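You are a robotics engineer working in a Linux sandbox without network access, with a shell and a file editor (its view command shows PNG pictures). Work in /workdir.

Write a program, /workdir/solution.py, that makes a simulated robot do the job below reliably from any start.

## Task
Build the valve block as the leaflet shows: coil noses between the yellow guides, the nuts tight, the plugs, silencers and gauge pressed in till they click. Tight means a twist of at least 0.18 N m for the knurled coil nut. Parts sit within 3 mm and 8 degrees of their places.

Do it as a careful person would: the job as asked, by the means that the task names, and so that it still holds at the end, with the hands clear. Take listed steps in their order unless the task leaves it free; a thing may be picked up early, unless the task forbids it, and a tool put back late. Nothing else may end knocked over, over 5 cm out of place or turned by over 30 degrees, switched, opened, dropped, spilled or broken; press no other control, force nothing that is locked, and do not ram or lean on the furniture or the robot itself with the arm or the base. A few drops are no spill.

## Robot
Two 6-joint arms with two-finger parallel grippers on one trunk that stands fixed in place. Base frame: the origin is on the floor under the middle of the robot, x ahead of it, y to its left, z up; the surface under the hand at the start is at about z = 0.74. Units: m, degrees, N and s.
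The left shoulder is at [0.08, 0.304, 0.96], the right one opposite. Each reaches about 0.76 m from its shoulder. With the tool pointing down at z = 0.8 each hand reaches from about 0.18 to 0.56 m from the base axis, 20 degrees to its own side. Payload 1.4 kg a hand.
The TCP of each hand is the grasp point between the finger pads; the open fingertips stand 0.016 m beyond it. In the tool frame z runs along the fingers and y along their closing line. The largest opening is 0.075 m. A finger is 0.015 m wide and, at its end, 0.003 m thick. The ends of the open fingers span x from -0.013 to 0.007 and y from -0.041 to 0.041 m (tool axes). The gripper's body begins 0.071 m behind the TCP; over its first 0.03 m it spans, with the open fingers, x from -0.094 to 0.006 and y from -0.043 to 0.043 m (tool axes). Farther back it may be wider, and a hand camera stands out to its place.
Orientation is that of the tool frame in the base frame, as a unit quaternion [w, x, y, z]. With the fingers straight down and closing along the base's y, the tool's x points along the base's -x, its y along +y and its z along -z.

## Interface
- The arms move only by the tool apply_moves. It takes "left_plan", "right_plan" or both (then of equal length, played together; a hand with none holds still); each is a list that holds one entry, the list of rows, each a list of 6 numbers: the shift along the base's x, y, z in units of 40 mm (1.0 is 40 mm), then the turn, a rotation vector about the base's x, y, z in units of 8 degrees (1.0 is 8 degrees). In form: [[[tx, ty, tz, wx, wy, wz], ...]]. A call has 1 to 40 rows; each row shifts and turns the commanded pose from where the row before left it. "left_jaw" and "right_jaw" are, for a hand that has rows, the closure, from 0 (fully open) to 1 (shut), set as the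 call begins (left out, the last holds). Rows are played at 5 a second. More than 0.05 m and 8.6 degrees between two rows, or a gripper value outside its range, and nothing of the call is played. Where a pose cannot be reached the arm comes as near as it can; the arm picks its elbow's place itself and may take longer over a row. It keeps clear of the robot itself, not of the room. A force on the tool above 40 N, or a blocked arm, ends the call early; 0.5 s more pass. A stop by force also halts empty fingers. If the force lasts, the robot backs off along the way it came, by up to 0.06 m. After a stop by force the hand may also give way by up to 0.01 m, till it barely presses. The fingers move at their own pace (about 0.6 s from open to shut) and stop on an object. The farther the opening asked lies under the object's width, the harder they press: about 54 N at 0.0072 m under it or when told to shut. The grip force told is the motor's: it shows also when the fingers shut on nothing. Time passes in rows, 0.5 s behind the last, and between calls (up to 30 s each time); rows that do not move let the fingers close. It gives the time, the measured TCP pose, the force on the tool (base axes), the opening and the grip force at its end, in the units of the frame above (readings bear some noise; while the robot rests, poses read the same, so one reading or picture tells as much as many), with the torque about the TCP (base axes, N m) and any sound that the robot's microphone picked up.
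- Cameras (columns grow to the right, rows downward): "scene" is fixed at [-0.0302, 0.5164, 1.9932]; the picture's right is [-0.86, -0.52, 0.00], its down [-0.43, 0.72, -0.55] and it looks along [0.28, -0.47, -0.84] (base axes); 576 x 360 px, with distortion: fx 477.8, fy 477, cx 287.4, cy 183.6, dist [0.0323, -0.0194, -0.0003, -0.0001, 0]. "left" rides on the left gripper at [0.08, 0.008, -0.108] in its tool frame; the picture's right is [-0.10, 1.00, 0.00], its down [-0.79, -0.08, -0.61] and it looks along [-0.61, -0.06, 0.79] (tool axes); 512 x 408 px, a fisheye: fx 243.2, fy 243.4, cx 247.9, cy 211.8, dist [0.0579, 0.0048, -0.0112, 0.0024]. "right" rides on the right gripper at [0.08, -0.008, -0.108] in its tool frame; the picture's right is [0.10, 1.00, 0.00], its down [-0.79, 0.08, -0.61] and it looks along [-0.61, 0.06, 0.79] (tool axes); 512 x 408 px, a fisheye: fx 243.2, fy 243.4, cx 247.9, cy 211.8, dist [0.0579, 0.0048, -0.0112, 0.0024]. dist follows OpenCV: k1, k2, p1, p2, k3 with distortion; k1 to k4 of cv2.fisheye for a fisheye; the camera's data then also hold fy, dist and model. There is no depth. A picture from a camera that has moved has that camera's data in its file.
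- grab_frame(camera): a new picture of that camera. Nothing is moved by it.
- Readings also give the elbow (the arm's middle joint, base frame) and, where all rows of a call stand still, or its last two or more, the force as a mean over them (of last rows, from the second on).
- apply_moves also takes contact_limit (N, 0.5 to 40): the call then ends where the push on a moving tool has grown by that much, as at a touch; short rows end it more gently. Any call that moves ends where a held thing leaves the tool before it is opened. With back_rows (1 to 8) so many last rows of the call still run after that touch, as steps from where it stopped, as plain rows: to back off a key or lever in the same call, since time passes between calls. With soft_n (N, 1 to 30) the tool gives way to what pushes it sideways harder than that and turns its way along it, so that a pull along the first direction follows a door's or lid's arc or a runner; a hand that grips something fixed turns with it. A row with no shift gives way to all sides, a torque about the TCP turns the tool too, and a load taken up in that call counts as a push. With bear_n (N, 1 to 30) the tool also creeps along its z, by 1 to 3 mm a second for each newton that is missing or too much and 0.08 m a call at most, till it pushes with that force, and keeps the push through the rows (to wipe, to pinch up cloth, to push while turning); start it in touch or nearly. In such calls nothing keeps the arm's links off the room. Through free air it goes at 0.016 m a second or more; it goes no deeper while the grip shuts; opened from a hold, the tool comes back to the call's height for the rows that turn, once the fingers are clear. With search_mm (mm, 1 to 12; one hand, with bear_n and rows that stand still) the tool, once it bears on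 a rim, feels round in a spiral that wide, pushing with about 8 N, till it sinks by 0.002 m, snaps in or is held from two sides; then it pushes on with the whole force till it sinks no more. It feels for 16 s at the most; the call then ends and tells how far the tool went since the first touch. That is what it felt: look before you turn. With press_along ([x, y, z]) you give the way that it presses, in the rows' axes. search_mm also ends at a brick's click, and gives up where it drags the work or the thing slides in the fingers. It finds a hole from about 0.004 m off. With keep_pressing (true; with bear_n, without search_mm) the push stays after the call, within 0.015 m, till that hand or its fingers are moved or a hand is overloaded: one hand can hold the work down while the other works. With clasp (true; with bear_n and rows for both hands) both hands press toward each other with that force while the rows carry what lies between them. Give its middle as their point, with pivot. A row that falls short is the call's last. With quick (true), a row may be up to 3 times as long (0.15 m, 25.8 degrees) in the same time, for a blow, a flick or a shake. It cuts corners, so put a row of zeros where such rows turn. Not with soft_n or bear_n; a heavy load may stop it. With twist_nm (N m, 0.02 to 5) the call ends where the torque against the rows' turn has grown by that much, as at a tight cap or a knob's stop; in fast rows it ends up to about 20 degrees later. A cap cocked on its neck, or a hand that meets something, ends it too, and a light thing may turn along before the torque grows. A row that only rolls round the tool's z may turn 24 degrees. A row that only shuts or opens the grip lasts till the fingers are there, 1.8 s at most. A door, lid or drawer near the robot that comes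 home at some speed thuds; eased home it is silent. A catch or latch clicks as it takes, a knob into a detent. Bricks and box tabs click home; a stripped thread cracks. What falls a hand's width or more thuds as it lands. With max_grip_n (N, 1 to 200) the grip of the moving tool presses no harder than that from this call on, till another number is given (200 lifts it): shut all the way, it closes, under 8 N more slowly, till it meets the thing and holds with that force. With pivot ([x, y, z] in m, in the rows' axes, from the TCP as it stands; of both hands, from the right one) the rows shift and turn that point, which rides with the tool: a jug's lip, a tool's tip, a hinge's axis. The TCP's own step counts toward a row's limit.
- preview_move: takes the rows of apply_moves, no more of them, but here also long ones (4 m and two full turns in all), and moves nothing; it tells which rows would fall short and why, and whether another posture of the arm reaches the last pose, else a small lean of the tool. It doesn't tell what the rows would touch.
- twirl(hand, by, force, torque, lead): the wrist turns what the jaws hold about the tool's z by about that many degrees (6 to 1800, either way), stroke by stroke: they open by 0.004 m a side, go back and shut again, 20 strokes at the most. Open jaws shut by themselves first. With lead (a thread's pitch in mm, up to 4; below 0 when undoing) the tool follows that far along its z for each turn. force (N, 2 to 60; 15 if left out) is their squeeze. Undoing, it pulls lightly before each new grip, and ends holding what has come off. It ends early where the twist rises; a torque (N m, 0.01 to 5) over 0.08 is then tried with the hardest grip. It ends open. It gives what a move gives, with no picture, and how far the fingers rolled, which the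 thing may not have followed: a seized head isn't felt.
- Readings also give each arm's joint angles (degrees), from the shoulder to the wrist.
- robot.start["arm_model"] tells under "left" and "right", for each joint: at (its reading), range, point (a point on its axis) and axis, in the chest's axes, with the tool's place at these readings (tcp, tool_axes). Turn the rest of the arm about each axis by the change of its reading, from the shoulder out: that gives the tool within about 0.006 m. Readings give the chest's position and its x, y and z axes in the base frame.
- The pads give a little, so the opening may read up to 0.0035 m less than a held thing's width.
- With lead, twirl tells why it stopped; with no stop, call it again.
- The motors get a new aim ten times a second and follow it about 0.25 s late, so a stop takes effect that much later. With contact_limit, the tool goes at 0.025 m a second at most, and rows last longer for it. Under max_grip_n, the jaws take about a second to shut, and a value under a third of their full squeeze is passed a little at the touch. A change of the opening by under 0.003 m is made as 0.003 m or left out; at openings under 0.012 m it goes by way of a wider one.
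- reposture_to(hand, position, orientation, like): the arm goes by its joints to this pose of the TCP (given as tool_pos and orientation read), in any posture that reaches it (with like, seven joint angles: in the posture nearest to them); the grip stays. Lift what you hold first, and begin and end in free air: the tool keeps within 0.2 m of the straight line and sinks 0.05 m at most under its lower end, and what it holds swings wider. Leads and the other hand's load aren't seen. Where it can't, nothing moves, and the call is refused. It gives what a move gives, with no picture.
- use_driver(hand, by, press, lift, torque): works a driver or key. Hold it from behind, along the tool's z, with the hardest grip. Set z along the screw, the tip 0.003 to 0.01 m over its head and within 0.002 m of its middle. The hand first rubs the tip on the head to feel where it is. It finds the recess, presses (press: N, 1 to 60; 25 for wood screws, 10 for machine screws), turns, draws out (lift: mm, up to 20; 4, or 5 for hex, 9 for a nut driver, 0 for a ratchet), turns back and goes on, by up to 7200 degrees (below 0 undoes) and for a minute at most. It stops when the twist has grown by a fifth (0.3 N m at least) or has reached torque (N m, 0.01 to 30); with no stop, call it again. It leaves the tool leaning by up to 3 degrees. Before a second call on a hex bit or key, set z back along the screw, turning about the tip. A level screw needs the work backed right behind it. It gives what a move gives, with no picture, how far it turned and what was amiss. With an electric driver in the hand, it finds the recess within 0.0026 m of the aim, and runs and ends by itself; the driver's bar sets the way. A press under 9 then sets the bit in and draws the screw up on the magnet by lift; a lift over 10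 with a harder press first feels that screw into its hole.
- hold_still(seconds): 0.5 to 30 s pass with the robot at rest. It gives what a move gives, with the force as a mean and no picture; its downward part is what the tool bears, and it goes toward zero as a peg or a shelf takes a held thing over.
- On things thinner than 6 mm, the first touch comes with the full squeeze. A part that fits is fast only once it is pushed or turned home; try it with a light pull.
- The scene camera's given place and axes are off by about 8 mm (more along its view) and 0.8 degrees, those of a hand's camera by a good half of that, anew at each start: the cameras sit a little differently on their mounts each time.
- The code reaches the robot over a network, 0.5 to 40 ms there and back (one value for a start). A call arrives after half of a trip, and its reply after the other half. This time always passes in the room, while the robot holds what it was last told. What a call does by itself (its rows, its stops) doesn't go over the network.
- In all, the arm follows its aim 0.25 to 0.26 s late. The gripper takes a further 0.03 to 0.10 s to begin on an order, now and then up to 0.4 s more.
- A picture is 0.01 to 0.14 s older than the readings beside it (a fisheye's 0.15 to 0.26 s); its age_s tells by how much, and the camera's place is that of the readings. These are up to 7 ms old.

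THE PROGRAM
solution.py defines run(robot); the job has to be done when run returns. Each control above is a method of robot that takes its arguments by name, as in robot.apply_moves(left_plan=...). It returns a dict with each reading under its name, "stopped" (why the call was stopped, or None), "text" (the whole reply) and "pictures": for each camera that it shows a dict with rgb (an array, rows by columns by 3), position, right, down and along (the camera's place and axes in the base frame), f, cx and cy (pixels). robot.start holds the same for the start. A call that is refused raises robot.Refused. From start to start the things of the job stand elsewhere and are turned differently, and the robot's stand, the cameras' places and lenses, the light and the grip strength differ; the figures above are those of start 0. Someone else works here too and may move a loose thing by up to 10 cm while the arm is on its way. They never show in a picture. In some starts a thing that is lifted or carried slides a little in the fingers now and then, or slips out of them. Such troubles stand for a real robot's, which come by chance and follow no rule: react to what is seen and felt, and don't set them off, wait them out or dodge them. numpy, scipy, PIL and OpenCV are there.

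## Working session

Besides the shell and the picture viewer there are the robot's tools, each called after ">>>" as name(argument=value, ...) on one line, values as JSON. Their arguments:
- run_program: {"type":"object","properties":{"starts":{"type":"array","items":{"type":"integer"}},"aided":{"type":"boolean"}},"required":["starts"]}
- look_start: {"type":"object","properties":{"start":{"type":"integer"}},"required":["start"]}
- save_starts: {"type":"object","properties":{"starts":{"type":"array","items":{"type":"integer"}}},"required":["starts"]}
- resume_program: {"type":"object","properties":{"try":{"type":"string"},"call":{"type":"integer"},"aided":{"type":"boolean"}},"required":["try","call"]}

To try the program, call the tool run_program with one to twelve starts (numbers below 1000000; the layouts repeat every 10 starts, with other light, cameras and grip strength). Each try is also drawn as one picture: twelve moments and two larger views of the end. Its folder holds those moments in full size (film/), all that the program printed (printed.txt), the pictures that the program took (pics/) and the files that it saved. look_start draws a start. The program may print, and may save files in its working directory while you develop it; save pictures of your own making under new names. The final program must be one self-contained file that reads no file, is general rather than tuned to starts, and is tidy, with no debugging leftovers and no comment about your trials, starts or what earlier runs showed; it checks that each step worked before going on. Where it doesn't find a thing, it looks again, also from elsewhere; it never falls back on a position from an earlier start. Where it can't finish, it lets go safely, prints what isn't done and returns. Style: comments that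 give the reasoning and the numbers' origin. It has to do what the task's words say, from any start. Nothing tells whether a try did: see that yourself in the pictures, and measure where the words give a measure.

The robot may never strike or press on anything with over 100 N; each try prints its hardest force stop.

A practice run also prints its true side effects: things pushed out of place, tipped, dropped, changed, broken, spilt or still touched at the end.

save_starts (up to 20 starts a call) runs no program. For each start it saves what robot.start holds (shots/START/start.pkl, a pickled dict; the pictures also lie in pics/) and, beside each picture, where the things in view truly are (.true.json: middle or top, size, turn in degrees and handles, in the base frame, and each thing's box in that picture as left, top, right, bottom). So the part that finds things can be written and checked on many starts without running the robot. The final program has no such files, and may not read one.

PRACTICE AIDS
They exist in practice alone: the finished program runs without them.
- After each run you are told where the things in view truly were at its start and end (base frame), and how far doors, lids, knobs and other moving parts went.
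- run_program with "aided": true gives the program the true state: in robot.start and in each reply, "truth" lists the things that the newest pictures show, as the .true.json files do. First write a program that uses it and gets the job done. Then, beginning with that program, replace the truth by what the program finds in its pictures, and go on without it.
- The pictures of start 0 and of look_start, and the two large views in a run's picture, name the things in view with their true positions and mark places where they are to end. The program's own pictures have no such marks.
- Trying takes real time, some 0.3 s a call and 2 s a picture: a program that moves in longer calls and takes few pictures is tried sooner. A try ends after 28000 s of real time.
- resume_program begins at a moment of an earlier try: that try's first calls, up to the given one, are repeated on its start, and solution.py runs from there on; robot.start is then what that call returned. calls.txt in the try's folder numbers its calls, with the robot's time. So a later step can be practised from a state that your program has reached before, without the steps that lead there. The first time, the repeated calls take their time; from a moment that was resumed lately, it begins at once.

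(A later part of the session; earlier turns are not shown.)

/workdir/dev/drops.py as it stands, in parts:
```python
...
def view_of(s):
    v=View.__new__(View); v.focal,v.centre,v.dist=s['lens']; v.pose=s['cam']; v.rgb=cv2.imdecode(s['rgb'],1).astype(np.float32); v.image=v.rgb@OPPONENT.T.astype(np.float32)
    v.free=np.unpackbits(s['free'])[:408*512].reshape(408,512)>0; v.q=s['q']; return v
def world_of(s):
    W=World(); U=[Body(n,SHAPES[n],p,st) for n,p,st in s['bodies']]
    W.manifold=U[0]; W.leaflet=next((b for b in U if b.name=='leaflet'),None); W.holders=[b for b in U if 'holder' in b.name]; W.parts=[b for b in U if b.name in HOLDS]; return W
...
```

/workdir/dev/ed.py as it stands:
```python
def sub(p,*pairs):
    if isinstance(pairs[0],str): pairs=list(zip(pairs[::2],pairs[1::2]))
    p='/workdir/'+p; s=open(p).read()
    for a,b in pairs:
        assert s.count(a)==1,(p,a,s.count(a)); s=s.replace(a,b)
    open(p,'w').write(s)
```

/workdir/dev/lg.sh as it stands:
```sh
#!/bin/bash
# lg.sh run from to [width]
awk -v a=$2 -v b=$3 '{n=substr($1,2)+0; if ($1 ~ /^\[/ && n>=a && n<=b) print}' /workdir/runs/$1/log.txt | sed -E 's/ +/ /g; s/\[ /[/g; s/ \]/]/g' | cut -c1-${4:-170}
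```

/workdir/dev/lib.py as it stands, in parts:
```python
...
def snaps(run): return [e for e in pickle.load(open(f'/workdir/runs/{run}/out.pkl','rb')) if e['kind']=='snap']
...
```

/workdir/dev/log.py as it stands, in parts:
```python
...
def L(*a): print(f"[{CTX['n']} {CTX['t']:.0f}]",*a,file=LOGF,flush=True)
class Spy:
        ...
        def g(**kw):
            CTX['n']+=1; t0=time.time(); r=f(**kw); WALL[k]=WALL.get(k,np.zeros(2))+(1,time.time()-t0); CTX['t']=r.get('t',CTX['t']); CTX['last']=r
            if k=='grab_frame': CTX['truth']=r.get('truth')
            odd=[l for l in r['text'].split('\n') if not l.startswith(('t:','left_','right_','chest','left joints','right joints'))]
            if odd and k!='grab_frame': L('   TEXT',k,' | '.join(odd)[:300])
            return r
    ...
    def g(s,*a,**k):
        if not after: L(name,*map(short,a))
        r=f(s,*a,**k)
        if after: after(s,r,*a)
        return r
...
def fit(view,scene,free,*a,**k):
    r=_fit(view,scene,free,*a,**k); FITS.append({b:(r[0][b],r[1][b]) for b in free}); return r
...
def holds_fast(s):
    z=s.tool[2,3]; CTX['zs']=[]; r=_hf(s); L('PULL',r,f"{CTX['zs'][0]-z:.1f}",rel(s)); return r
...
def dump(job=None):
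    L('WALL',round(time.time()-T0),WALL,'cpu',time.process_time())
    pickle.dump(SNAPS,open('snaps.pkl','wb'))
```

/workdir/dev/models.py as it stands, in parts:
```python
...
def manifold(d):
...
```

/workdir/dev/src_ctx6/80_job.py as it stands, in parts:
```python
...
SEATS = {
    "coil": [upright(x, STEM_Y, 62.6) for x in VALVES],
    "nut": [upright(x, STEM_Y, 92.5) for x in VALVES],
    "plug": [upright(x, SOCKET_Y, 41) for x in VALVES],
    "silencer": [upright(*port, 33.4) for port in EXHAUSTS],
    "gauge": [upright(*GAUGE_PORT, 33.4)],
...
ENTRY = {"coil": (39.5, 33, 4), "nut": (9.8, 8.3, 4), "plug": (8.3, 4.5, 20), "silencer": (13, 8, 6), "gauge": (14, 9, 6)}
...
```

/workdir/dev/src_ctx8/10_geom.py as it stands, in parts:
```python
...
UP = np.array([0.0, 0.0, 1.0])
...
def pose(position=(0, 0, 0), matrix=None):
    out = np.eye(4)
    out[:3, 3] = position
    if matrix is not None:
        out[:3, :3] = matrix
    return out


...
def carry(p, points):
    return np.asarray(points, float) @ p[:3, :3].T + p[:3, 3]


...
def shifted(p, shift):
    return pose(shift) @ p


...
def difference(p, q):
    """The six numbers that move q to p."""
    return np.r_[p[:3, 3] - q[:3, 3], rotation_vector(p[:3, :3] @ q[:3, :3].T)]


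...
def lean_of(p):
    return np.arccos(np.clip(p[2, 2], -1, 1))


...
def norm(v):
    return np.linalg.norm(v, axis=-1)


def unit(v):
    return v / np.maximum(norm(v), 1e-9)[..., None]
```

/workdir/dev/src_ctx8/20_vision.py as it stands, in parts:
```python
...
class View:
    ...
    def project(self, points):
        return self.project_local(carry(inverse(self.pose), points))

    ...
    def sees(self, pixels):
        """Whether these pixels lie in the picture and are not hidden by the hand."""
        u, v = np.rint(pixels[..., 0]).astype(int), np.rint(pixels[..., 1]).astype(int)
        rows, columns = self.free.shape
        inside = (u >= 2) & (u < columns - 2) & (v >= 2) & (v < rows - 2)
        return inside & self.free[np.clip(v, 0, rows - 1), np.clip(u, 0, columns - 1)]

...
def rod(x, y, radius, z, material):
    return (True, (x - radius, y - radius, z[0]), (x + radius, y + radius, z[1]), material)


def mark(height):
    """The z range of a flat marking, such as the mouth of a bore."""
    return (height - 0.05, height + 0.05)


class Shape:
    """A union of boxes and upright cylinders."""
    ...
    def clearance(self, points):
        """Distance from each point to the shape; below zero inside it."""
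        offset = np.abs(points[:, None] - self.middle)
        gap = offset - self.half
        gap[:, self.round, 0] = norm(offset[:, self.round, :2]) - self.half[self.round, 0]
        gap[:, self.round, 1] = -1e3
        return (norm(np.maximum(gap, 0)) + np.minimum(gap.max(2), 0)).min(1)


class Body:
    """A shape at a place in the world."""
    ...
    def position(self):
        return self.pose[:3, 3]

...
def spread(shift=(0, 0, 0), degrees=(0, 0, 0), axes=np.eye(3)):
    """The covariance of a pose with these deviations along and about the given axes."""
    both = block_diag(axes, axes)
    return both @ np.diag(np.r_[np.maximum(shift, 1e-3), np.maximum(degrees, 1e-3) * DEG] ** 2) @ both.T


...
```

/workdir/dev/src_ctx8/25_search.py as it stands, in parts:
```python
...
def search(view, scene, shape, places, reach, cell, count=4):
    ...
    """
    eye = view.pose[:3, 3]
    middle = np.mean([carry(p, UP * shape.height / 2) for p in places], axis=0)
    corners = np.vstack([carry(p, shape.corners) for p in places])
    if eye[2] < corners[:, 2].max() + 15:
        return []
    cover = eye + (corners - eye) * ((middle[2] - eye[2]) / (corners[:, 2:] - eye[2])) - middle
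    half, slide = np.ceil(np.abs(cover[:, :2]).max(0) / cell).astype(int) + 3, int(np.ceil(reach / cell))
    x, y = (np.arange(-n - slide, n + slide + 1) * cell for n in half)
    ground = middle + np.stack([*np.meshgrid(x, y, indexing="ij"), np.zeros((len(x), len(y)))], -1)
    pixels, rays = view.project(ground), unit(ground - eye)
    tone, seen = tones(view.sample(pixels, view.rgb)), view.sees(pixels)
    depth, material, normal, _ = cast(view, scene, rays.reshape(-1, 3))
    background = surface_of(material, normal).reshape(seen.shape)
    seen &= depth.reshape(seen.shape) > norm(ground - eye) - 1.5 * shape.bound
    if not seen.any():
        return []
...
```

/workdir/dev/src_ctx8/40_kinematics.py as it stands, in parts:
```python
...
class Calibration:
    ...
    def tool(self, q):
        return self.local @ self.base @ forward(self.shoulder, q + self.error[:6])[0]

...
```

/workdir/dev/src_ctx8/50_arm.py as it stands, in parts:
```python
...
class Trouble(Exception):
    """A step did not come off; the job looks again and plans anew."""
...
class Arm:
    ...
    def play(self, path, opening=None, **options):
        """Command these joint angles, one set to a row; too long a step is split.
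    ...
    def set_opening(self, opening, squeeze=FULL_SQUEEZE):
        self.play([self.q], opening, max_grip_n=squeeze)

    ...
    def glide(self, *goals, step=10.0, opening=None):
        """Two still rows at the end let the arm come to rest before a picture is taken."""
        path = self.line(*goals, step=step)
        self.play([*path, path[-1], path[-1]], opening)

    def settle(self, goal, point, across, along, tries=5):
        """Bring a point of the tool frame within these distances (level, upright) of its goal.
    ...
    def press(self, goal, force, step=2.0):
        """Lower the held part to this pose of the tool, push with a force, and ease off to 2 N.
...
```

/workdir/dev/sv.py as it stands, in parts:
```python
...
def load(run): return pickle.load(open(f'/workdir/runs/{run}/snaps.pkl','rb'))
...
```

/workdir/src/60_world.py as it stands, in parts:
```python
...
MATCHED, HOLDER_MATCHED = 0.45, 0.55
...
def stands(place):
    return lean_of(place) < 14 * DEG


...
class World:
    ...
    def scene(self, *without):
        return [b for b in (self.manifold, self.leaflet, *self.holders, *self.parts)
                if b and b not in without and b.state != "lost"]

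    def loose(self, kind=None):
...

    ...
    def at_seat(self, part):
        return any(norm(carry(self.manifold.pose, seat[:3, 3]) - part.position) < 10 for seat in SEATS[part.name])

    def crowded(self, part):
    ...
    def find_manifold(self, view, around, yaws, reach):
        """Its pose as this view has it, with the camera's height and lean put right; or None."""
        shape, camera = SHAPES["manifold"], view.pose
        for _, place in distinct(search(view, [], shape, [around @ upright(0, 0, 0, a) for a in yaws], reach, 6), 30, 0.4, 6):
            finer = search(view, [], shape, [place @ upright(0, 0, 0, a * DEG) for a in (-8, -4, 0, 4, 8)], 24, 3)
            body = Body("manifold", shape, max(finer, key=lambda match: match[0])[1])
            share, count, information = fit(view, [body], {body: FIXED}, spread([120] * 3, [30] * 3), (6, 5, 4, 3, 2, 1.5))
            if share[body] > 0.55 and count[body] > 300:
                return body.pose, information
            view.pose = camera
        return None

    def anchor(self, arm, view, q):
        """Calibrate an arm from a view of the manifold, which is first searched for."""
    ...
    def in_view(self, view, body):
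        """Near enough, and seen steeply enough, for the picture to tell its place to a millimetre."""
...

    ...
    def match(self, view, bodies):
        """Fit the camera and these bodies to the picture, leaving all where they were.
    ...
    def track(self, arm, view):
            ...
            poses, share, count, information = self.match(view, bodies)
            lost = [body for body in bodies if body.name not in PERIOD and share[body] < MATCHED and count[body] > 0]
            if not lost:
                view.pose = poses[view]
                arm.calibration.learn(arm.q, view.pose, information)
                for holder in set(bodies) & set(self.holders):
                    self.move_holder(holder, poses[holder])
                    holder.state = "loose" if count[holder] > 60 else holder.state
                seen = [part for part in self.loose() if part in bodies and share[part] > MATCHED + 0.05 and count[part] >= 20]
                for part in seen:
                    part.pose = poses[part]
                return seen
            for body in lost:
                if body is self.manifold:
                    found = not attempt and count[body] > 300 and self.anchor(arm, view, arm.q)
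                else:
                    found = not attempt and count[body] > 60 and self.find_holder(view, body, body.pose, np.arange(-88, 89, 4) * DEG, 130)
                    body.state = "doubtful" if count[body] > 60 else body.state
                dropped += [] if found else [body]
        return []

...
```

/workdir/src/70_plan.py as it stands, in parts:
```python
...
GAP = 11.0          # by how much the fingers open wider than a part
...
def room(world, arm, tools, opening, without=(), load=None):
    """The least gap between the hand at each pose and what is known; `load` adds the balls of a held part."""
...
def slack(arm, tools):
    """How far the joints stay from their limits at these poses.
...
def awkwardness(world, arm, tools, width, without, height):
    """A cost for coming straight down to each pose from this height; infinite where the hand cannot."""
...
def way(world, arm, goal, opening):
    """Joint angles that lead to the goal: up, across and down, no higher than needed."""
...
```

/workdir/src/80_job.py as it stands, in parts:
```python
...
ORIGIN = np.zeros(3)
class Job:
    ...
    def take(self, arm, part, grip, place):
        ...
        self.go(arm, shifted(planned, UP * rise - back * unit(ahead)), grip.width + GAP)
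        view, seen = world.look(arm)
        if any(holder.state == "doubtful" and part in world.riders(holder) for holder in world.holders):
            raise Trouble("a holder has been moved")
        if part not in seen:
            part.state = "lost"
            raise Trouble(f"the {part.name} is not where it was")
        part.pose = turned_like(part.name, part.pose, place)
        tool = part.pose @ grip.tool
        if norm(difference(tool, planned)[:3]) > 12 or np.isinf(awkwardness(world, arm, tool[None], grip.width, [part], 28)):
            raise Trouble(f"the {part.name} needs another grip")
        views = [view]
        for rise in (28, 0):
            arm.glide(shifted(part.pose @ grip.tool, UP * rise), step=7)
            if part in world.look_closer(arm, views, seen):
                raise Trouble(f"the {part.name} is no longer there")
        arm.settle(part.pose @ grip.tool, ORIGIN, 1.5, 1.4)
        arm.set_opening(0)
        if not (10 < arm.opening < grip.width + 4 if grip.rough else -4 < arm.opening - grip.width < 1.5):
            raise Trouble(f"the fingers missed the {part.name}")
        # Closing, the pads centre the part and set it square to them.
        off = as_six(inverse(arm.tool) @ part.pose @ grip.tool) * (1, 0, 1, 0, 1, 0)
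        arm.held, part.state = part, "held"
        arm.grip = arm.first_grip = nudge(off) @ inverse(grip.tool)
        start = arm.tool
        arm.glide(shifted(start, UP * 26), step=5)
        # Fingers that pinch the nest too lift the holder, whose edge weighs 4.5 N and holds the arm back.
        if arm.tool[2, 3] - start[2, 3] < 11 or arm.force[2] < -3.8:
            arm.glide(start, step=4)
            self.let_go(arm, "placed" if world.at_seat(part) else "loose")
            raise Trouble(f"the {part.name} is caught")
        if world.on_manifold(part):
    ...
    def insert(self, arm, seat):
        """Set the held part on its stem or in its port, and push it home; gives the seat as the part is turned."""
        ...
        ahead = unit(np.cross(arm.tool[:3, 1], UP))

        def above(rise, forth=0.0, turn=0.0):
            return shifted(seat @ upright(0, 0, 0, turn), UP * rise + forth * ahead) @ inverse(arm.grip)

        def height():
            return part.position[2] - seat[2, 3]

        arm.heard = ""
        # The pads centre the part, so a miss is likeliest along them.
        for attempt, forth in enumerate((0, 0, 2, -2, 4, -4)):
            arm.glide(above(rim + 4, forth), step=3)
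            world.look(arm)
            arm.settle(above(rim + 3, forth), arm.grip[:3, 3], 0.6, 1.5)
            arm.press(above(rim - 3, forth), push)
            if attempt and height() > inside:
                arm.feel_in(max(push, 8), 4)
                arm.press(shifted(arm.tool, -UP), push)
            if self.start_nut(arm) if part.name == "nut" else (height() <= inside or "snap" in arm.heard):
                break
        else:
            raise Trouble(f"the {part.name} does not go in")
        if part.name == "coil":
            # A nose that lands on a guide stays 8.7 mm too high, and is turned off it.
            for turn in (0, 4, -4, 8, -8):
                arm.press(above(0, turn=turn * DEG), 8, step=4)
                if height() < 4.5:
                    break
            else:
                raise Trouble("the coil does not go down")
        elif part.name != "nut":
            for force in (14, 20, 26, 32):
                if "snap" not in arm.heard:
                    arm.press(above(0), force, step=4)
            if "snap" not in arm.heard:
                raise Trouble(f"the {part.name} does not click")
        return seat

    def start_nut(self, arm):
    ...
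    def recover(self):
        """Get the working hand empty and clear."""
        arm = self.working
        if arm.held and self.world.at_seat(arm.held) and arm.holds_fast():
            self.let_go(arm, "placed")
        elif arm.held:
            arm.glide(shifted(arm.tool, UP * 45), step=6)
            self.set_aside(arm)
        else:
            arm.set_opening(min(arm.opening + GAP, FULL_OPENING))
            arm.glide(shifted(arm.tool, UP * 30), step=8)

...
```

```bash
cd /workdir; dev/lg.sh 018_start22 415 448 200 | grep -vE "fit_part|fetch"; echo; dev/lg.sh 018_start24 64 113 190 | grep -vE "play|recover|fit_part|fetch|look_at"
```

```text
[415 936] play r 1 tool [359.4 -318. 762.8] F [-2.7 -0.9 1.3] w 14.3
[416 938] play r 8 tool [358.8 -317.7 783.6] F [-0.3 0. -0.7] w 14.3
[416 938] insert right [546. -191. 773.]
[416 938] carry_to right [546. -191. 773.] 27 0
[417 944] play r 26 foot [-1.3 0.9 25.8] lean [-0.1 -0.2] yaw -0.0 F [0. -0.2 0.4] w 14.3
[418 944] look ma0.55/655 seen 1 sh1.00 foot [-4.7 0.1 27.2] lean [-0.3 -0.8] yaw 0.0 ERR [-0.5 -0.1 0.5] tilt 2 TRUE [-4.3 -0.1 26.6] yaw -98 grip [28.5 0.1 30.1]
[419 946] play r 6 foot [-2.4 0. 16.3] lean [0.1 -0.3] yaw -0.0 F [-1.5 -0.1 1.3] w 14.3
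[420 946] look ma0.62/648 seen 1 sh0.95 foot [-2.8 0.4 16.] lean [0.3 -0.2] yaw -0.0 ERR [-1.3 -0.7 1.4] tilt 2 TRUE [-1.4 1. 14.6] yaw -97 grip [28.5 0.1 30.1]
[421 948] play r 4 foot [-0.9 0.8 15.] lean [0.2 -0.1] yaw -0.0 F [-1.6 -0.7 0.6] w 14.3
[422 949] play r 4 foot [1.2 0.4 16.9] lean [0.1 -0.] yaw 0.0 F [-1.3 -0.2 1.5] w 14.3
[423 950] play r 4 foot [1.3 0.4 16.9] lean [0.1 -0.] yaw -0.0 F [-1.6 -0.4 -0.6] w 14.3
[424 952] play r 4 foot [1.5 -0.7 15.6] lean [-0.3 0.3] yaw 0.0 F [-0.9 0.6 -0.5] w 14.3
[425 953] play r 4 foot [1.1 -0.5 15.5] lean [-0.3 0.1] yaw -0.0 F [-0.7 -0.2 0.1] w 14.3
[425 953] press [538. -200. 823.] 6
[426 956] play r 12 foot [0.4 -1.4 12.7] lean [0.3 -0.3] yaw 0.0 F [1.6 0.9 2.3] w 14.3
[427 957] play r 4 foot [-0.1 0.5 13.5] lean [0.1 -0.4] yaw -0.0 F [0.1 0. -0.4] w 14.3
[428 957] look ma0.57/620 seen 1 sh0.86 foot [0.3 0.1 13.2] lean [0.4 -0.] yaw -0.0 ERR [-1.2 -1. 0.6] tilt 2 TRUE [1.6 1.1 12.6] yaw -97 grip [28.5 0.1 30.2]
[429 959] play r 4 foot [-0.3 -0.3 12.9] lean [0.5 0.1] yaw -0.0 F [1.2 -1.1 -1.] w 14.3
[430 960] play r 4 foot [-0.9 -0.1 14.2] lean [0.4 0.1] yaw -0.0 F [1.1 0.2 -0.7] w 14.3
[431 961] play r 4 foot [-1.7 -0.3 13.1] lean [0.4 0.2] yaw -0.0 F [0.9 -0.2 -2.1] w 14.3
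[432 963] play r 4 foot [-1.5 -0.5 13.5] lean [0.3 0.1] yaw -0.0 F [0.3 -1. -0.2] w 14.3
[433 964] play r 4 foot [0.6 -0. 15.8] lean [-0.4 -0.] yaw -0.0 F [1.6 -0.6 -1.5] w 14.3
[433 964] press [538. -200. 823.] 6
[434 967] play r 12 foot [2.1 -0.8 12.7] lean [-0.4 0.] yaw 0.0 F [-3. 0.1 5.6] w 14.3
[434 967] feel_in 8 4
[435 972] TEXT apply_moves the right tool went since the first touch: [0.0081, 0.0009, -0.0108] | stopped in row 3 (right hand): it sank and bears again, or is held from two sides; the commanded pose 
[436 972] press [550. -198. 816.] 6
[437 975] play r 10 foot [13.1 1.6 -0.3] lean [-5. -2.] yaw 0.0 F [-3.3 0.6 3.] w 14.3
[437 975] press [538. -200. 813.] 14
[438 979] play r 16 foot [10.4 -0.3 0.1] lean [-2.7 1.5] yaw 0.0 F [3.9 3.1 -1.1] w 14.3
[438 979] press [538. -200. 813.] 20
[439 983] play r 16 foot [9.8 -0.2 0.3] lean [-2.3 1.1] yaw -0.0 F [5.2 1.6 -3.8] w 14.3
[439 983] press [538. -200. 813.] 26
[440 988] play r 17 foot [9.2 -0.6 0.6] lean [-2.3 1.1] yaw -0.0 F [6.1 3. -2.2] w 14.3
[440 988] press [538. -200. 813.] 32
[441 993] play r 19 foot [7.1 -2.2 1.3] lean [-1.7 1.1] yaw 0.0 F [4.1 2.3 -1.4] w 14.3
[441 993] TROUBLE the silencer does not click 
[441 993] recover
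[442 995] play r 7 foot [16.4 -0.6 11.2] lean [-4.3 0.5] yaw 0.0 F [1.1 0.5 0.1] w 14.3
[443 996] play r 2 foot [15.5 -0.8 10.2] lean [-4. 0.6] yaw 0.0 F [-1.1 0.1 0.5] w 14.3
[443 996] PULL False 9.3 foot [15.5 -0.8 10.2] lean [-4. 0.6] yaw 0.0
[444 998] play r 10 foot [14. -1.5 50.] lean [-3.4 0.7] yaw 0.0 F [0.8 0.6 -1.7] w 14.3
[444 998] set_aside right
[444 998] set_down right [320. -320. 746.]
[444 998] carry_to right [320. -320. 746.] 20
[445 1007] play r 30 tool [313.5 -309.8 805.3] F [1.1 -1.1 0.7] w 14.3
[446 1007] look ma0.68/146 seen 1 sh0.72 tool [314.6 -310.9 806.1] ERR [-0.7 3.5 1.2] tilt 10 grip [28.9 -0.2 30.4]
[446 1007] press [314. -309. 786.] 3
[447 1010] play r 14 tool [310.2 -307. 782.4] F [0. -0.5 0.1] w 14.3
[447 1010] let_go right loose
[448 1012] play r 1 tool [309.7 -307.5 782.1] F [0.5 0. 0.2] w 26.4

[65 172] look ma0.64/1112 seen 0 sh-1.00 tool [570. 51.3 851.4] ERR [-1.2 -0.1 0.2] tilt 0 TRUE [0.2 0.4 -0.6] yaw 1 
[65 172] MEASURE coil -0.6 sh 0.76 ERR [0.1 -0.4 0.] tilt 0 TRUE [0.2 0.4 -0.6] yaw 1
[65 172] PERTURB holder [3.8 -30.9 0.] -7.174256557928931
[65 172] take left coil w24 tilt50 [512. 316. 750.]
[67 181] FINDHOLDER solenoid holder True [456.8 330.7 740.]
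[67 181] look so0.06/146 co0.20/147 nu0.13/79 nu0.05/60 nu0.76/75 ma0.49/1108 seen 3 sh0.78 tool [499. 360.2 867.2] ERR [-4.5 -2.2 -0.1] tilt 0 
[67 181] TROUBLE the coil needs another grip 
[69 186] take left coil w42.5 tilt20 [504. 356. 750.]
[71 194] look so0.57/105 co0.93/162 co0.83/118 nu1.00/7 nu0.74/72 ma0.44/112 seen 3 sh0.94 tool [498.8 362.1 840.3] ERR [-1.5 -2.1 -0.1] tilt 0 
[73 197] look co0.85/162 co0.77/106 nu0.74/73 ma0.45/66 so0.58/105 seen 3 sh0.85 tool [499.4 358. 808.2] ERR [0.4 -0.3 -0.1] tilt 0 
[75 199] look co0.84/152 co0.65/81 nu0.63/73 ma0.49/43 so0.49/98 seen 3 sh0.84 tool [499.4 356.6 780.4] ERR [0.5 -0. -0.1] tilt 0 
[78 204] set_down left [390. 60. 740.]
[78 204] carry_to left [390. 60. 740.] 20
[79 206] TEXT apply_moves stopped in row 6 (left hand): the held thing left the tool; the commanded pose is now the measured one
[80 207] TROUBLE the part slipped out of the fingers 
[82 210] hunt coil
[84 212] look so0.48/141 co0.81/176 nu0.86/72 nu0.95/73 nu0.48/56 ma0.64/1029 seen 3 sh-1.00 tool [477.4 288.3 880.8] ERR [43.6 19. 59.2] tilt 0 
[84 212] examine coil 
[86 223] look so0.47/119 co0.88/16 nu0.76/72 nu0.75/81 ma1.00/6 seen 2 sh-1.00 tool [500.5 319.6 836.4] ERR [43.6 19. 59.2] tilt 0 
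[88 227] look so0.58/166 co0.83/173 nu0.74/72 nu0.62/66 nu0.71/73 ma0.37/700 seen 4 sh-1.00 tool [484.8 346.2 837.] ERR [43.6 19. 59.2] tilt 0 
[90 257] look so0.48/123 co0.83/175 nu0.81/73 ma0.56/504 seen 2 sh-1.00 tool [506.1 331.7 844.2] ERR [43.6 19. 59.2] tilt 0 
[90 257] MAKEOUT 0.78 [508.5 342.3 763.2] up [0. 0. 1.] ERR [-1.5 1.2 -1.8] tilt 0
[90 257] HUNTED coil [508.5 342.3 765.] up [0. 0. 1.] ERR [-1.5 1.2 0.] tilt 0
[90 257] take left coil w24 tilt40 [509. 342. 750.]
[92 289] look so0.62/163 co0.92/132 co0.75/171 nu0.62/73 nu1.00/11 nu0.73/75 ma0.53/1070 seen 4 sh0.92 tool [505.3 344.5 840.5] ERR [-2.5 -1. -0.1] tilt 0 
[94 291] look co0.86/132 co0.87/128 nu0.68/75 nu0.73/71 ma0.59/868 so0.57/177 seen 4 sh0.86 tool [505.5 346.1 805.7] ERR [-2.4 -1.1 -0.2] tilt 0 
[96 294] look co0.79/122 co0.78/153 nu0.59/68 nu0.71/66 ma0.70/564 so0.57/183 seen 4 sh0.79 tool [506.2 347.7 777.8] ERR [-2.6 -1.3 -0.1] tilt 0 
[99 299] insert left [543. 0. 803.]
[99 299] carry_to left [543. 0. 803.] 53.5 0
[101 303] look ma0.76/1152 seen 1 sh0.84 foot [-1.9 -3.6 51.1] lean [-0.1 -0.8] yaw -0.5 ERR [-0.2 -1.3 0.6] tilt 2 TRUE [-1.8 -2.5 50.4] yaw 0 grip [13.2 0.1 20.7]
[103 305] look ma0.75/1178 seen 1 sh0.84 foot [-1.9 -2. 42.1] lean [-0.3 0.8] yaw -0.1 ERR [0.3 -1.5 0.7] tilt 1 TRUE [-2.2 -0.3 41.4] yaw 0 grip [13.2 0.1 20.8]
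[106 310] press [540. 2. 864.] 4
[107 313] press [540. 2. 827.] 8
[108 316] let_go left placed
[111 320] look ma0.71/1219 seen 0 sh-1.00 tool [537.7 3. 849.7] ERR [0.6 -1.9 -2.1] tilt 0 TRUE [-0. 0.1 -0.6] yaw 1 
[111 320] MEASURE coil -0.7 sh 0.72 ERR [0.4 -0.1 -0.1] tilt 0 TRUE [-0. 0.1 -0.6] yaw 1
[111 320] take left nut w25.6 tilt40 [396. 294. 750.]
[113 328] look so0.69/143 co0.82/171 nu0.72/72 nu0.94/16 nu0.75/73 ma0.40/863 seen 2 sh0.84 tool [390. 296.4 836.9] ERR [0.4 -3.7 0.] tilt 0 
[113 328] TROUBLE a holder has been moved 
```

```bash
cd /workdir; grep -h "went since the first touch" runs/01[3-8]_*/log.txt | sed -E 's/^[^|]*\|//; s/the commanded pose is now the measured one//' | sed -E 's/(left|right)/X/' | sort | uniq -c; grep -E "^\[(49[3-6]) " runs/018_start21/log.txt | grep TEXT; dev/lg.sh 018_start21 461 489 190 | grep -E "look|take|press|set_down|insert|heard"; dev/lg.sh 018_start23 630 664 190 | grep -E "look|take|press|set_down|insert|heard"
```

```text
      6  heard: snap | stopped in row 3 (X hand): it sank and bears again, or is held from two sides; 
      4  stopped in row 3 (X hand): it sank and bears again, or is held from two sides; 
      1  stops so far: 1
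      1  stops so far: 1 | stopped in row 3 (X hand): the arm was blocked; 
      1  stops so far: 2
      1  stops so far: 2 | stopped in row 3 (X hand): it sank and bears again, or is held from two sides; 
      1  stops so far: 2 | stopped in row 3 (X hand): the arm was blocked; 
      1 [222 486]    TEXT apply_moves the X tool went since the first touch: [0.0003, -0.0003, 0.0001]
      1 [223 513]    TEXT apply_moves the X tool went since the first touch: [-0.0002, -0.0006, -0.0027]
      1 [236 526]    TEXT apply_moves the X tool went since the first touch: [-0.001, -0.0019, 0.0]
      1 [242 594]    TEXT apply_moves the X tool went since the first touch: [0.0001, -0.0001, -0.0017]
      1 [249 560]    TEXT apply_moves the X tool went since the first touch: [0.0001, -0.0003, 0.0001]
      1 [250 566]    TEXT apply_moves the X tool went since the first touch: [0.0, -0.0005, 0.0002]
      1 [256 589]    TEXT apply_moves the X tool went since the first touch: [-0.0003, 0.0006, -0.0031]
      1 [334 835]    TEXT apply_moves the X tool went since the first touch: [-0.0004, -0.0001, -0.0009]
      1 [346 879]    TEXT apply_moves the X tool went since the first touch: [0.0001, 0.0003, -0.0004]
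      1 [358 808]    TEXT apply_moves the X tool went since the first touch: [-0.0002, 0.0002, -0.0001]
      1 [367 838]    TEXT apply_moves the X tool went since the first touch: [-0.0002, 0.0002, -0.0002]
      1 [378 872]    TEXT apply_moves the X tool went since the first touch: [-0.0002, 0.0002, -0.0002]
      1 [414 957]    TEXT apply_moves the X tool went since the first touch: [0.0, -0.0005, -0.001]
      1 [532 1209]    TEXT apply_moves the X tool went since the first touch: [-0.0003, -0.0001, 0.0]
      1 [540 1237]    TEXT apply_moves the X tool went since the first touch: [0.0001, -0.0002, 0.0]
      1 [551 1319]    TEXT apply_moves the X tool went since the first touch: [0.0004, -0.0005, 0.0]
      1 [577 1265]    TEXT apply_moves the X tool went since the first touch: [-0.0001, 0.0005, -0.0027]
      1 [884 1595]    TEXT apply_moves the X tool went since the first touch: [0.0, -0.0002, -0.0002]
[494 1147]    TEXT apply_moves the left tool went since the first touch: [0.0048, 0.0002, -0.0078] | stopped in row 3 (left hand): it sank and bears again, or is held from two sides; the commanded pose is now the measured one
[461 1072] look ga0.74/104 ma0.75/587 seen 1 sh0.79 tool [308. 133.3 840.4] ERR [-3.9 3.3 -3.1] tilt 90 
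[463 1075] take left gauge w39.4 tilt50 [288. 94. 759.]
[465 1095] look ga0.74/105 ma0.73/591 seen 1 sh0.74 tool [307.3 130.6 838.6] ERR [-3.8 3.1 -2.9] tilt 90 
[467 1098] look ga0.70/105 ma0.69/489 seen 1 sh0.70 tool [306.1 130.4 796.4] ERR [-3.7 2.4 -2.9] tilt 90 
[469 1100] look ga0.56/108 ma0.67/235 seen 1 sh0.56 tool [305.7 129.8 772.9] ERR [-3.2 2.4 -2.8] tilt 90 
[476 1110] insert left [514. -18. 773.]
[478 1118] look fi0.54/183 pl0.70/88 ma0.62/710 seen 2 sh0.66 foot [-1. 2.6 28.6] lean [-0.2 -0.1] yaw 0.0 ERR [-0.8 -8.2 -2.] tilt 4 TRUE [-0.2 10.8 30.6] yaw -154 grip [16.3 -0.1 39.6]
[480 1120] look fi0.51/209 pl0.76/88 ma0.69/701 seen 2 sh0.63 foot [-1.4 2.7 19.9] lean [-0.3 0.4] yaw -0.0 ERR [-0.3 -8.2 -1.7] tilt 4 TRUE [-1.2 11. 21.6] yaw -154 grip [16.1 -0.1 39.4]
[484 1127] press [496. -20. 823.] 6
[487 1131] look pl0.76/88 ma0.70/669 seen 2 sh0.62 foot [1.4 4. 10.4] lean [-0.9 -3.8] yaw 0.0 ERR [0.2 -9.1 -3.2] tilt 3 TRUE [0.9 11.6 13.6] yaw -154 grip [16.9 -0. 40.1]
[630 1722] look ga0.70/103 ma0.68/806 seen 1 sh0.81 tool [288. 137.5 836.] ERR [-4.8 2.1 -3.3] tilt 90 
[632 1725] take left gauge w39.4 tilt50 [291. 91. 759.]
[634 1746] look ga0.72/104 ma0.74/839 seen 1 sh0.72 tool [291.7 134.9 835.3] ERR [-4.4 2.4 -3.2] tilt 90 
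[636 1748] look ga0.67/105 ma0.79/516 seen 1 sh0.67 tool [291.8 134.3 793.4] ERR [-4. 1.4 -3.6] tilt 90 
[638 1750] look ga0.56/105 ma0.71/274 seen 1 sh0.56 tool [290. 133.7 772.8] ERR [-3.9 1.3 -3.3] tilt 90 
[645 1761] insert left [535. -6. 773.]
[647 1768] look ma0.64/722 seen 1 sh0.58 foot [0.5 3. 26.] lean [0.1 -1.4] yaw 0.0 ERR [-0.5 -7.7 -3.6] tilt 4 TRUE [1.1 10.1 29.6] yaw -171 grip [19. -0.2 41.]
[649 1770] look ma0.65/689 seen 1 sh0.56 foot [0.9 2.2 16.8] lean [0.3 -1.7] yaw -0.0 ERR [-0.1 -8.6 -2.8] tilt 5 TRUE [1.1 10.1 19.6] yaw -172 grip [19.4 -0.2 41.2]
[654 1778] press [515. -9. 825.] 6
[657 1782] look ma0.62/690 seen 1 sh0.56 foot [1.9 2.4 10.6] lean [-0.3 -0.3] yaw 0.0 ERR [-0.3 -8.7 -3.] tilt 6 TRUE [2.1 11.1 13.6] yaw -172 grip [19.3 -0.1 41.2]
[662 1790] press [515. -9. 825.] 6
```

```bash
cd /workdir; python3 - <<'EOF'
import json,glob
seen=set()
for f in sorted(glob.glob('shots/*/pics/*.true.json')+glob.glob('shots/*/*.true.json'))[:12]:
    d=json.load(open(f)); d=d if isinstance(d,list) else d.get('things',d)
    for t in d:
        if t['name'] not in seen: seen.add(t['name']); print({k:v for k,v in t.items() if k!='box'})
EOF
cd dev; python3 sv.py 018_start21 3 2 crop=140,60,360,300 465 469 478 raw 465 469 478
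```

```text
{'name': 'valve manifold', 'centre': [0.448, -0.192, 0.791], 'size': [0.3, 0.132, 0.102], 'yaw': 7.0, 'tilt': 0, 'foot_top_z': [0.74, 0.842]}
{'name': 'solenoid coil', 'centre': [0.538, 0.142, 0.765], 'size': [0.024, 0.042, 0.03], 'yaw': -73.0, 'tilt': 0, 'foot_top_z': [0.75, 0.78]}
{'name': 'knurled coil nut', 'centre': [0.474, 0.123, 0.758], 'size': [0.026, 0.026, 0.016], 'yaw': -73.0, 'tilt': 0, 'foot_top_z': [0.75, 0.766]}
{'name': 'indicator plug', 'centre': [0.455, -0.372, 0.764], 'size': [0.022, 0.016, 0.028], 'yaw': -90.0, 'tilt': 0, 'foot_top_z': [0.75, 0.778]}
{'name': 'silencer', 'centre': [0.521, -0.372, 0.773], 'size': [0.016, 0.016, 0.046], 'yaw': -90.0, 'tilt': 0, 'foot_top_z': [0.75, 0.796]}
{'name': 'pressure gauge', 'centre': [0.522, -0.492, 0.771], 'size': [0.04, 0.04, 0.042], 'yaw': -90.0, 'tilt': 0, 'foot_top_z': [0.75, 0.792]}
{'name': 'fittings holder', 'centre': [0.492, -0.432, 0.752], 'size': [0.176, 0.128, 0.024], 'yaw': -90.0, 'tilt': 0, 'foot_top_z': [0.74, 0.763]}
{'name': 'solenoid holder', 'centre': [0.526, 0.076, 0.749], 'size': [0.176, 0.128, 0.018], 'yaw': -73.0, 'tilt': 0, 'foot_top_z': [0.74, 0.758]}
```

View /workdir/dev/m.png

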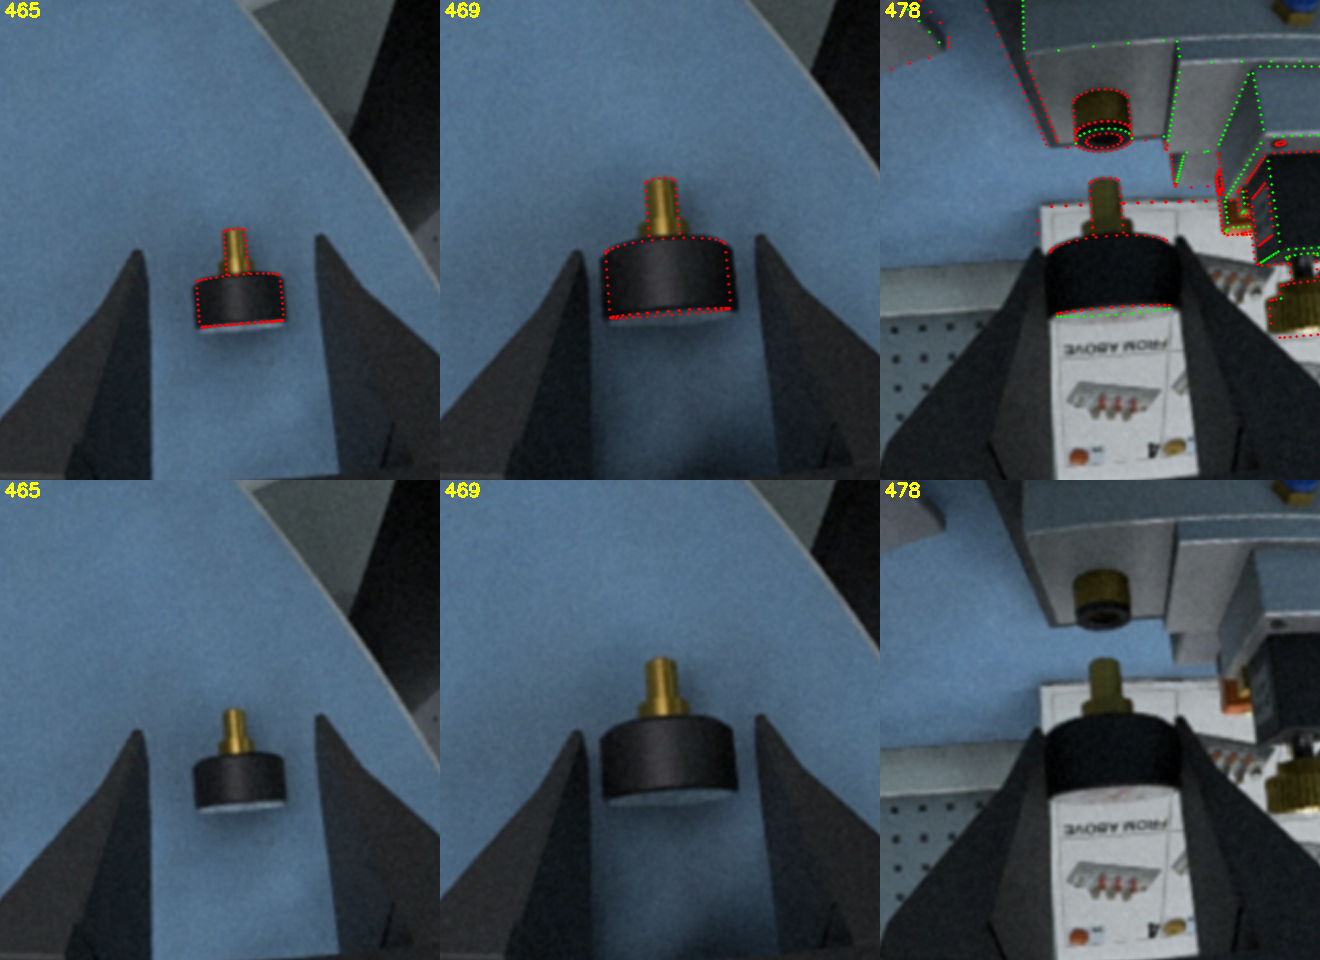

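```bash
cd /workdir/dev; cat > t50.py <<'EOF'
from drops import *
cases=[]
for d in sorted(glob.glob('/workdir/runs/018_*/snaps.pkl')):
    for s in pickle.load(open(d,'rb')):
        for n,p,st in s['bodies']:
            if n=='gauge' and st in('loose','home','held'):
                v=view_of(s); c=carry(p,UP*21); dist=norm(c-v.pose[:3,3])
                if dist<230 and v.sees(v.project(c)): cases.append((s,st,dist,lean_of(p)))
groups={'up':[c for c in cases if c[1]!='held' and c[3]<.3][::3],'fallen':[c for c in cases if c[1]!='held' and c[3]>.3][::2],'held':[c for c in cases if c[1]=='held']}
print({k:len(g) for k,g in groups.items()})
def variant(r,z0,z1,rt,rc):
    so=[rod(0,0,r,(z0,z1),'black'),rod(0,0,rt,mark(42.5),'white'),rod(0,0,4.8,(.9,z0),'brass')]
    if rc: so.append(rod(0,0,rc,(14.3,z0),'brass'))
    return Shape(so)
V=[(18.6,22.7,42.5,18.5,0),(19.6,22.7,41.5,18.5,7.2),(19.6,22.7,42.5,18.5,7.2),(19.9,22.5,41,18.5,7.2),(19.6,22.2,40.5,18.5,7.2),(19.3,22.5,41.5,18.3,6.8),(19.6,23.2,41,18.8,7.2),(19.8,22.7,40,18.5,7.6)]
for var in V[int(sys.argv[1])::2]:
    sh=variant(*var); out=''
    for k,G in groups.items():
        R=[]
        for s,st,dist,_ in G:
            W=world_of(s); v=view_of(s); g=[p for p in W.parts if p.name=='gauge'][0]; g.shape=sh; p0=g.pose
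            r=fit(v,W.scene(),{g:spread([3]*3,[2]*3)},reaches=(4,3,2,1.5)); R.append((r[0][g],(g.position-p0[:3,3])@unit(p0[:3,3]-v.pose[:3,3])))
        R=np.array(R); out+=f' | {k} share {R[:,0].mean():.3f} away {np.median(R[:,1]):.1f}'
    print(var,out,flush=True)
EOF
export OMP_NUM_THREADS=1; (python3 t50.py 0 > /tmp/a0.txt 2>&1 & python3 t50.py 1 > /tmp/a1.txt 2>&1; wait); cat /tmp/a0.txt /tmp/a1.txt | cut -c1-200
```

```text
{'up': 35, 'fallen': 16, 'held': 22}
(18.6, 22.7, 42.5, 18.5, 0)  | up share 0.816 away 0.6 | fallen share 0.721 away -0.7 | held share 0.752 away 0.1
(19.6, 22.7, 42.5, 18.5, 7.2)  | up share 0.754 away 0.6 | fallen share 0.762 away -0.4 | held share 0.683 away 1.2
(19.6, 22.2, 40.5, 18.5, 7.2)  | up share 0.713 away 1.6 | fallen share 0.735 away -3.8 | held share 0.625 away 0.4
(19.6, 23.2, 41, 18.8, 7.2)  | up share 0.711 away 1.0 | fallen share 0.734 away -3.2 | held share 0.626 away -0.2
{'up': 35, 'fallen': 16, 'held': 22}
(19.6, 22.7, 41.5, 18.5, 7.2)  | up share 0.702 away 1.4 | fallen share 0.728 away -1.4 | held share 0.665 away -0.5
(19.9, 22.5, 41, 18.5, 7.2)  | up share 0.761 away 1.9 | fallen share 0.717 away -2.2 | held share 0.634 away 0.8
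(19.3, 22.5, 41.5, 18.3, 6.8)  | up share 0.682 away 0.5 | fallen share 0.691 away -1.3 | held share 0.664 away -0.6
(19.8, 22.7, 40, 18.5, 7.6)  | up share 0.776 away 1.7 | fallen share 0.725 away -2.6 | held share 0.624 away 0.7
```

```bash
cd /workdir; cat > /tmp/e6.py <<'EOF'
import sys; sys.path.insert(0,'/workdir/dev')
from ed import sub
sub('src/20_vision.py','''        """Distance from each point to the shape; below zero inside it."""
''','''        """Distance from each point to the shape; below zero inside it."""
        if len(points) > 4000:
            return np.concatenate([self.clearance(half) for half in np.array_split(points, 2)])
''')
sub('src/25_search.py','''    x, y = (np.arange''','''    # From too low a camera the thing's image is stretched beyond use.
    if half.max() > 150:
        return []
    x, y = (np.arange''')
W='src/60_world.py'
sub(W,'''        return any(norm(carry(self.manifold.pose, seat[:3, 3]) - part.position) < 10 for seat in SEATS[part.name])
''','''        """Whether a part is on a stem or in a port; beside one, it would be over 11 mm off."""
        offsets = carry(self.manifold.pose, [seat[:3, 3] for seat in SEATS[part.name]]) - part.position
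        return ((norm(offsets[:, :2]) < 10) & (np.abs(offsets[:, 2]) < ENTRY[part.name][0])).any()
''',
'''            body = Body("manifold", shape, max(finer, key=lambda match: match[0])[1])
''','''            body = Body("manifold", shape, max(finer, key=lambda match: match[0], default=(0, place))[1])
''',
'''                seen = [part for part in self.loose() if part in bodies and share[part] > MATCHED + 0.05 and count[part] >= 20]
''','''                # The undersides of fallen parts are modelled less well, and may glint.
                seen = [part for part in self.loose() if part in bodies and count[part] >= 20
                        and share[part] > (0.5 if stands(part.pose) else 0.3)]
''',
'''found = not attempt and count[body] > 300 and self.anchor(arm, view, arm.q)''','''found = not attempt and count[body] > 300 and self.in_view(view, body) and self.anchor(arm, view, arm.q)''')
J='src/80_job.py'
sub(J,'''        tool = part.pose @ grip.tool
        if norm(difference(tool, planned)[:3]) > 12 or np.isinf(awkwardness(world, arm, tool[None], grip.width, [part], 28)):
''','''        tools = np.array([shifted(part.pose @ grip.tool, UP * rise) for rise in (0, 14, 28)])
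        if (norm(difference(tools[0], planned)[:3]) > 12 or slack(arm, tools).min() < 0
                or room(world, arm, tools, grip.width + GAP, [part]).min() < -0.5):
''',
'''            arm.glide(above(rim + 4, forth), step=3)
''','''            arm.glide(shifted(arm.tool, UP * max(0, rim + 2 - height())), above(rim + 4, forth), step=3)
''',
'''(height() <= inside or "snap" in arm.heard):
''','''(world.at_seat(part) and height() <= inside or "snap" in arm.heard):
''',
'''            for force in (14, 20, 26, 32):
                if "snap" not in arm.heard:
                    arm.press(above(0), force, step=4)
            if "snap" not in arm.heard:
                raise Trouble(f"the {part.name} does not click")
        return seat
''','''            for attempt, force in enumerate((14, 20, 26, 20, 30)):
                if "snap" in arm.heard:
                    break
                if attempt == 3:
                    # A part that is held askew jams in its port; let go, it stands straight, and is gripped so.
                    arm.set_opening(arm.opening + GAP)
                    arm.settle(above(1), ORIGIN, 1, 1.5)
                    arm.set_opening(0)
                arm.press(above(0), force, step=4)
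            if "snap" not in arm.heard:
                raise Trouble(f"the {part.name} does not click")
        return seat
''',
'''        arm = self.working
        if arm.held and self.world.at_seat(arm.held) and arm.holds_fast():
''','''        arm = self.working
        if arm.held and self.world.at_seat(arm.held) and (arm.holds_fast() if arm.held.name == "nut" else "snap" in arm.heard):
''',
'''        arm.heard = ""
''','',
'''        arm.held, part.state = part, "held"
''','''        arm.held, arm.heard, part.state = part, "", "held"
''')
EOF
python3 /tmp/e6.py; cat > dev/xe.py <<'EOF'
# every part is dropped once and has to be used
RNG=None; DONE=set()
for k in SEATS: SEATS[k]=SEATS[k][:2]
Job.tighten=lambda s,nut,seat:CTX.update(skip=True)
_ms=Job.check_seat
def check_seat(s,part,seat,h):
    if CTX.pop('skip',False): return 0
    r=_ms(s,part,seat,h)
    for p in s.world.parts:
        if p.state=='spare': p.state='loose'
    return r
Job.check_seat=check_seat
_loose=World.loose
World.loose=lambda s,kind=None:[p for p in s.parts if p.state=='loose' and kind in(None,p.name) and (kind is None or CTX.get('only') is None or CTX['only'].name!=kind or CTX['only'].state=='home' or p is CTX['only'])]
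_go=Job.go
def go(s,arm,goal,opening=None):
    global RNG
    if RNG is None: RNG=np.random.default_rng(int(abs(s.world.manifold.position[0])*1e3))
    if arm.held and id(arm.held) not in DONE:
        DONE.add(id(arm.held)); path=way(s.world,arm,goal,arm.opening); cut=int(RNG.uniform(0.1,.75)**2*len(path))
        arm.play([*path[:cut+1],path[cut]]); part=arm.held; L('DROP',part.name,part.middle); CTX['part']=CTX['only']=part
        part.state,arm.held='lost',None; arm.set_opening(arm.opening+25); arm.play([arm.q]*4); arm.set_opening(0)
        raise Trouble('dropped on purpose')
    _go(s,arm,goal,opening)
Job.go=go
EOF
sed -i "s/'cpu',time.process_time())/'cpu',time.process_time(),'rss',__import__('resource').getrusage(0).ru_maxrss>>10)/" dev/log.py; python3 dev/build.py log.py xe.py x8.py
```

```text
2259 lines
```

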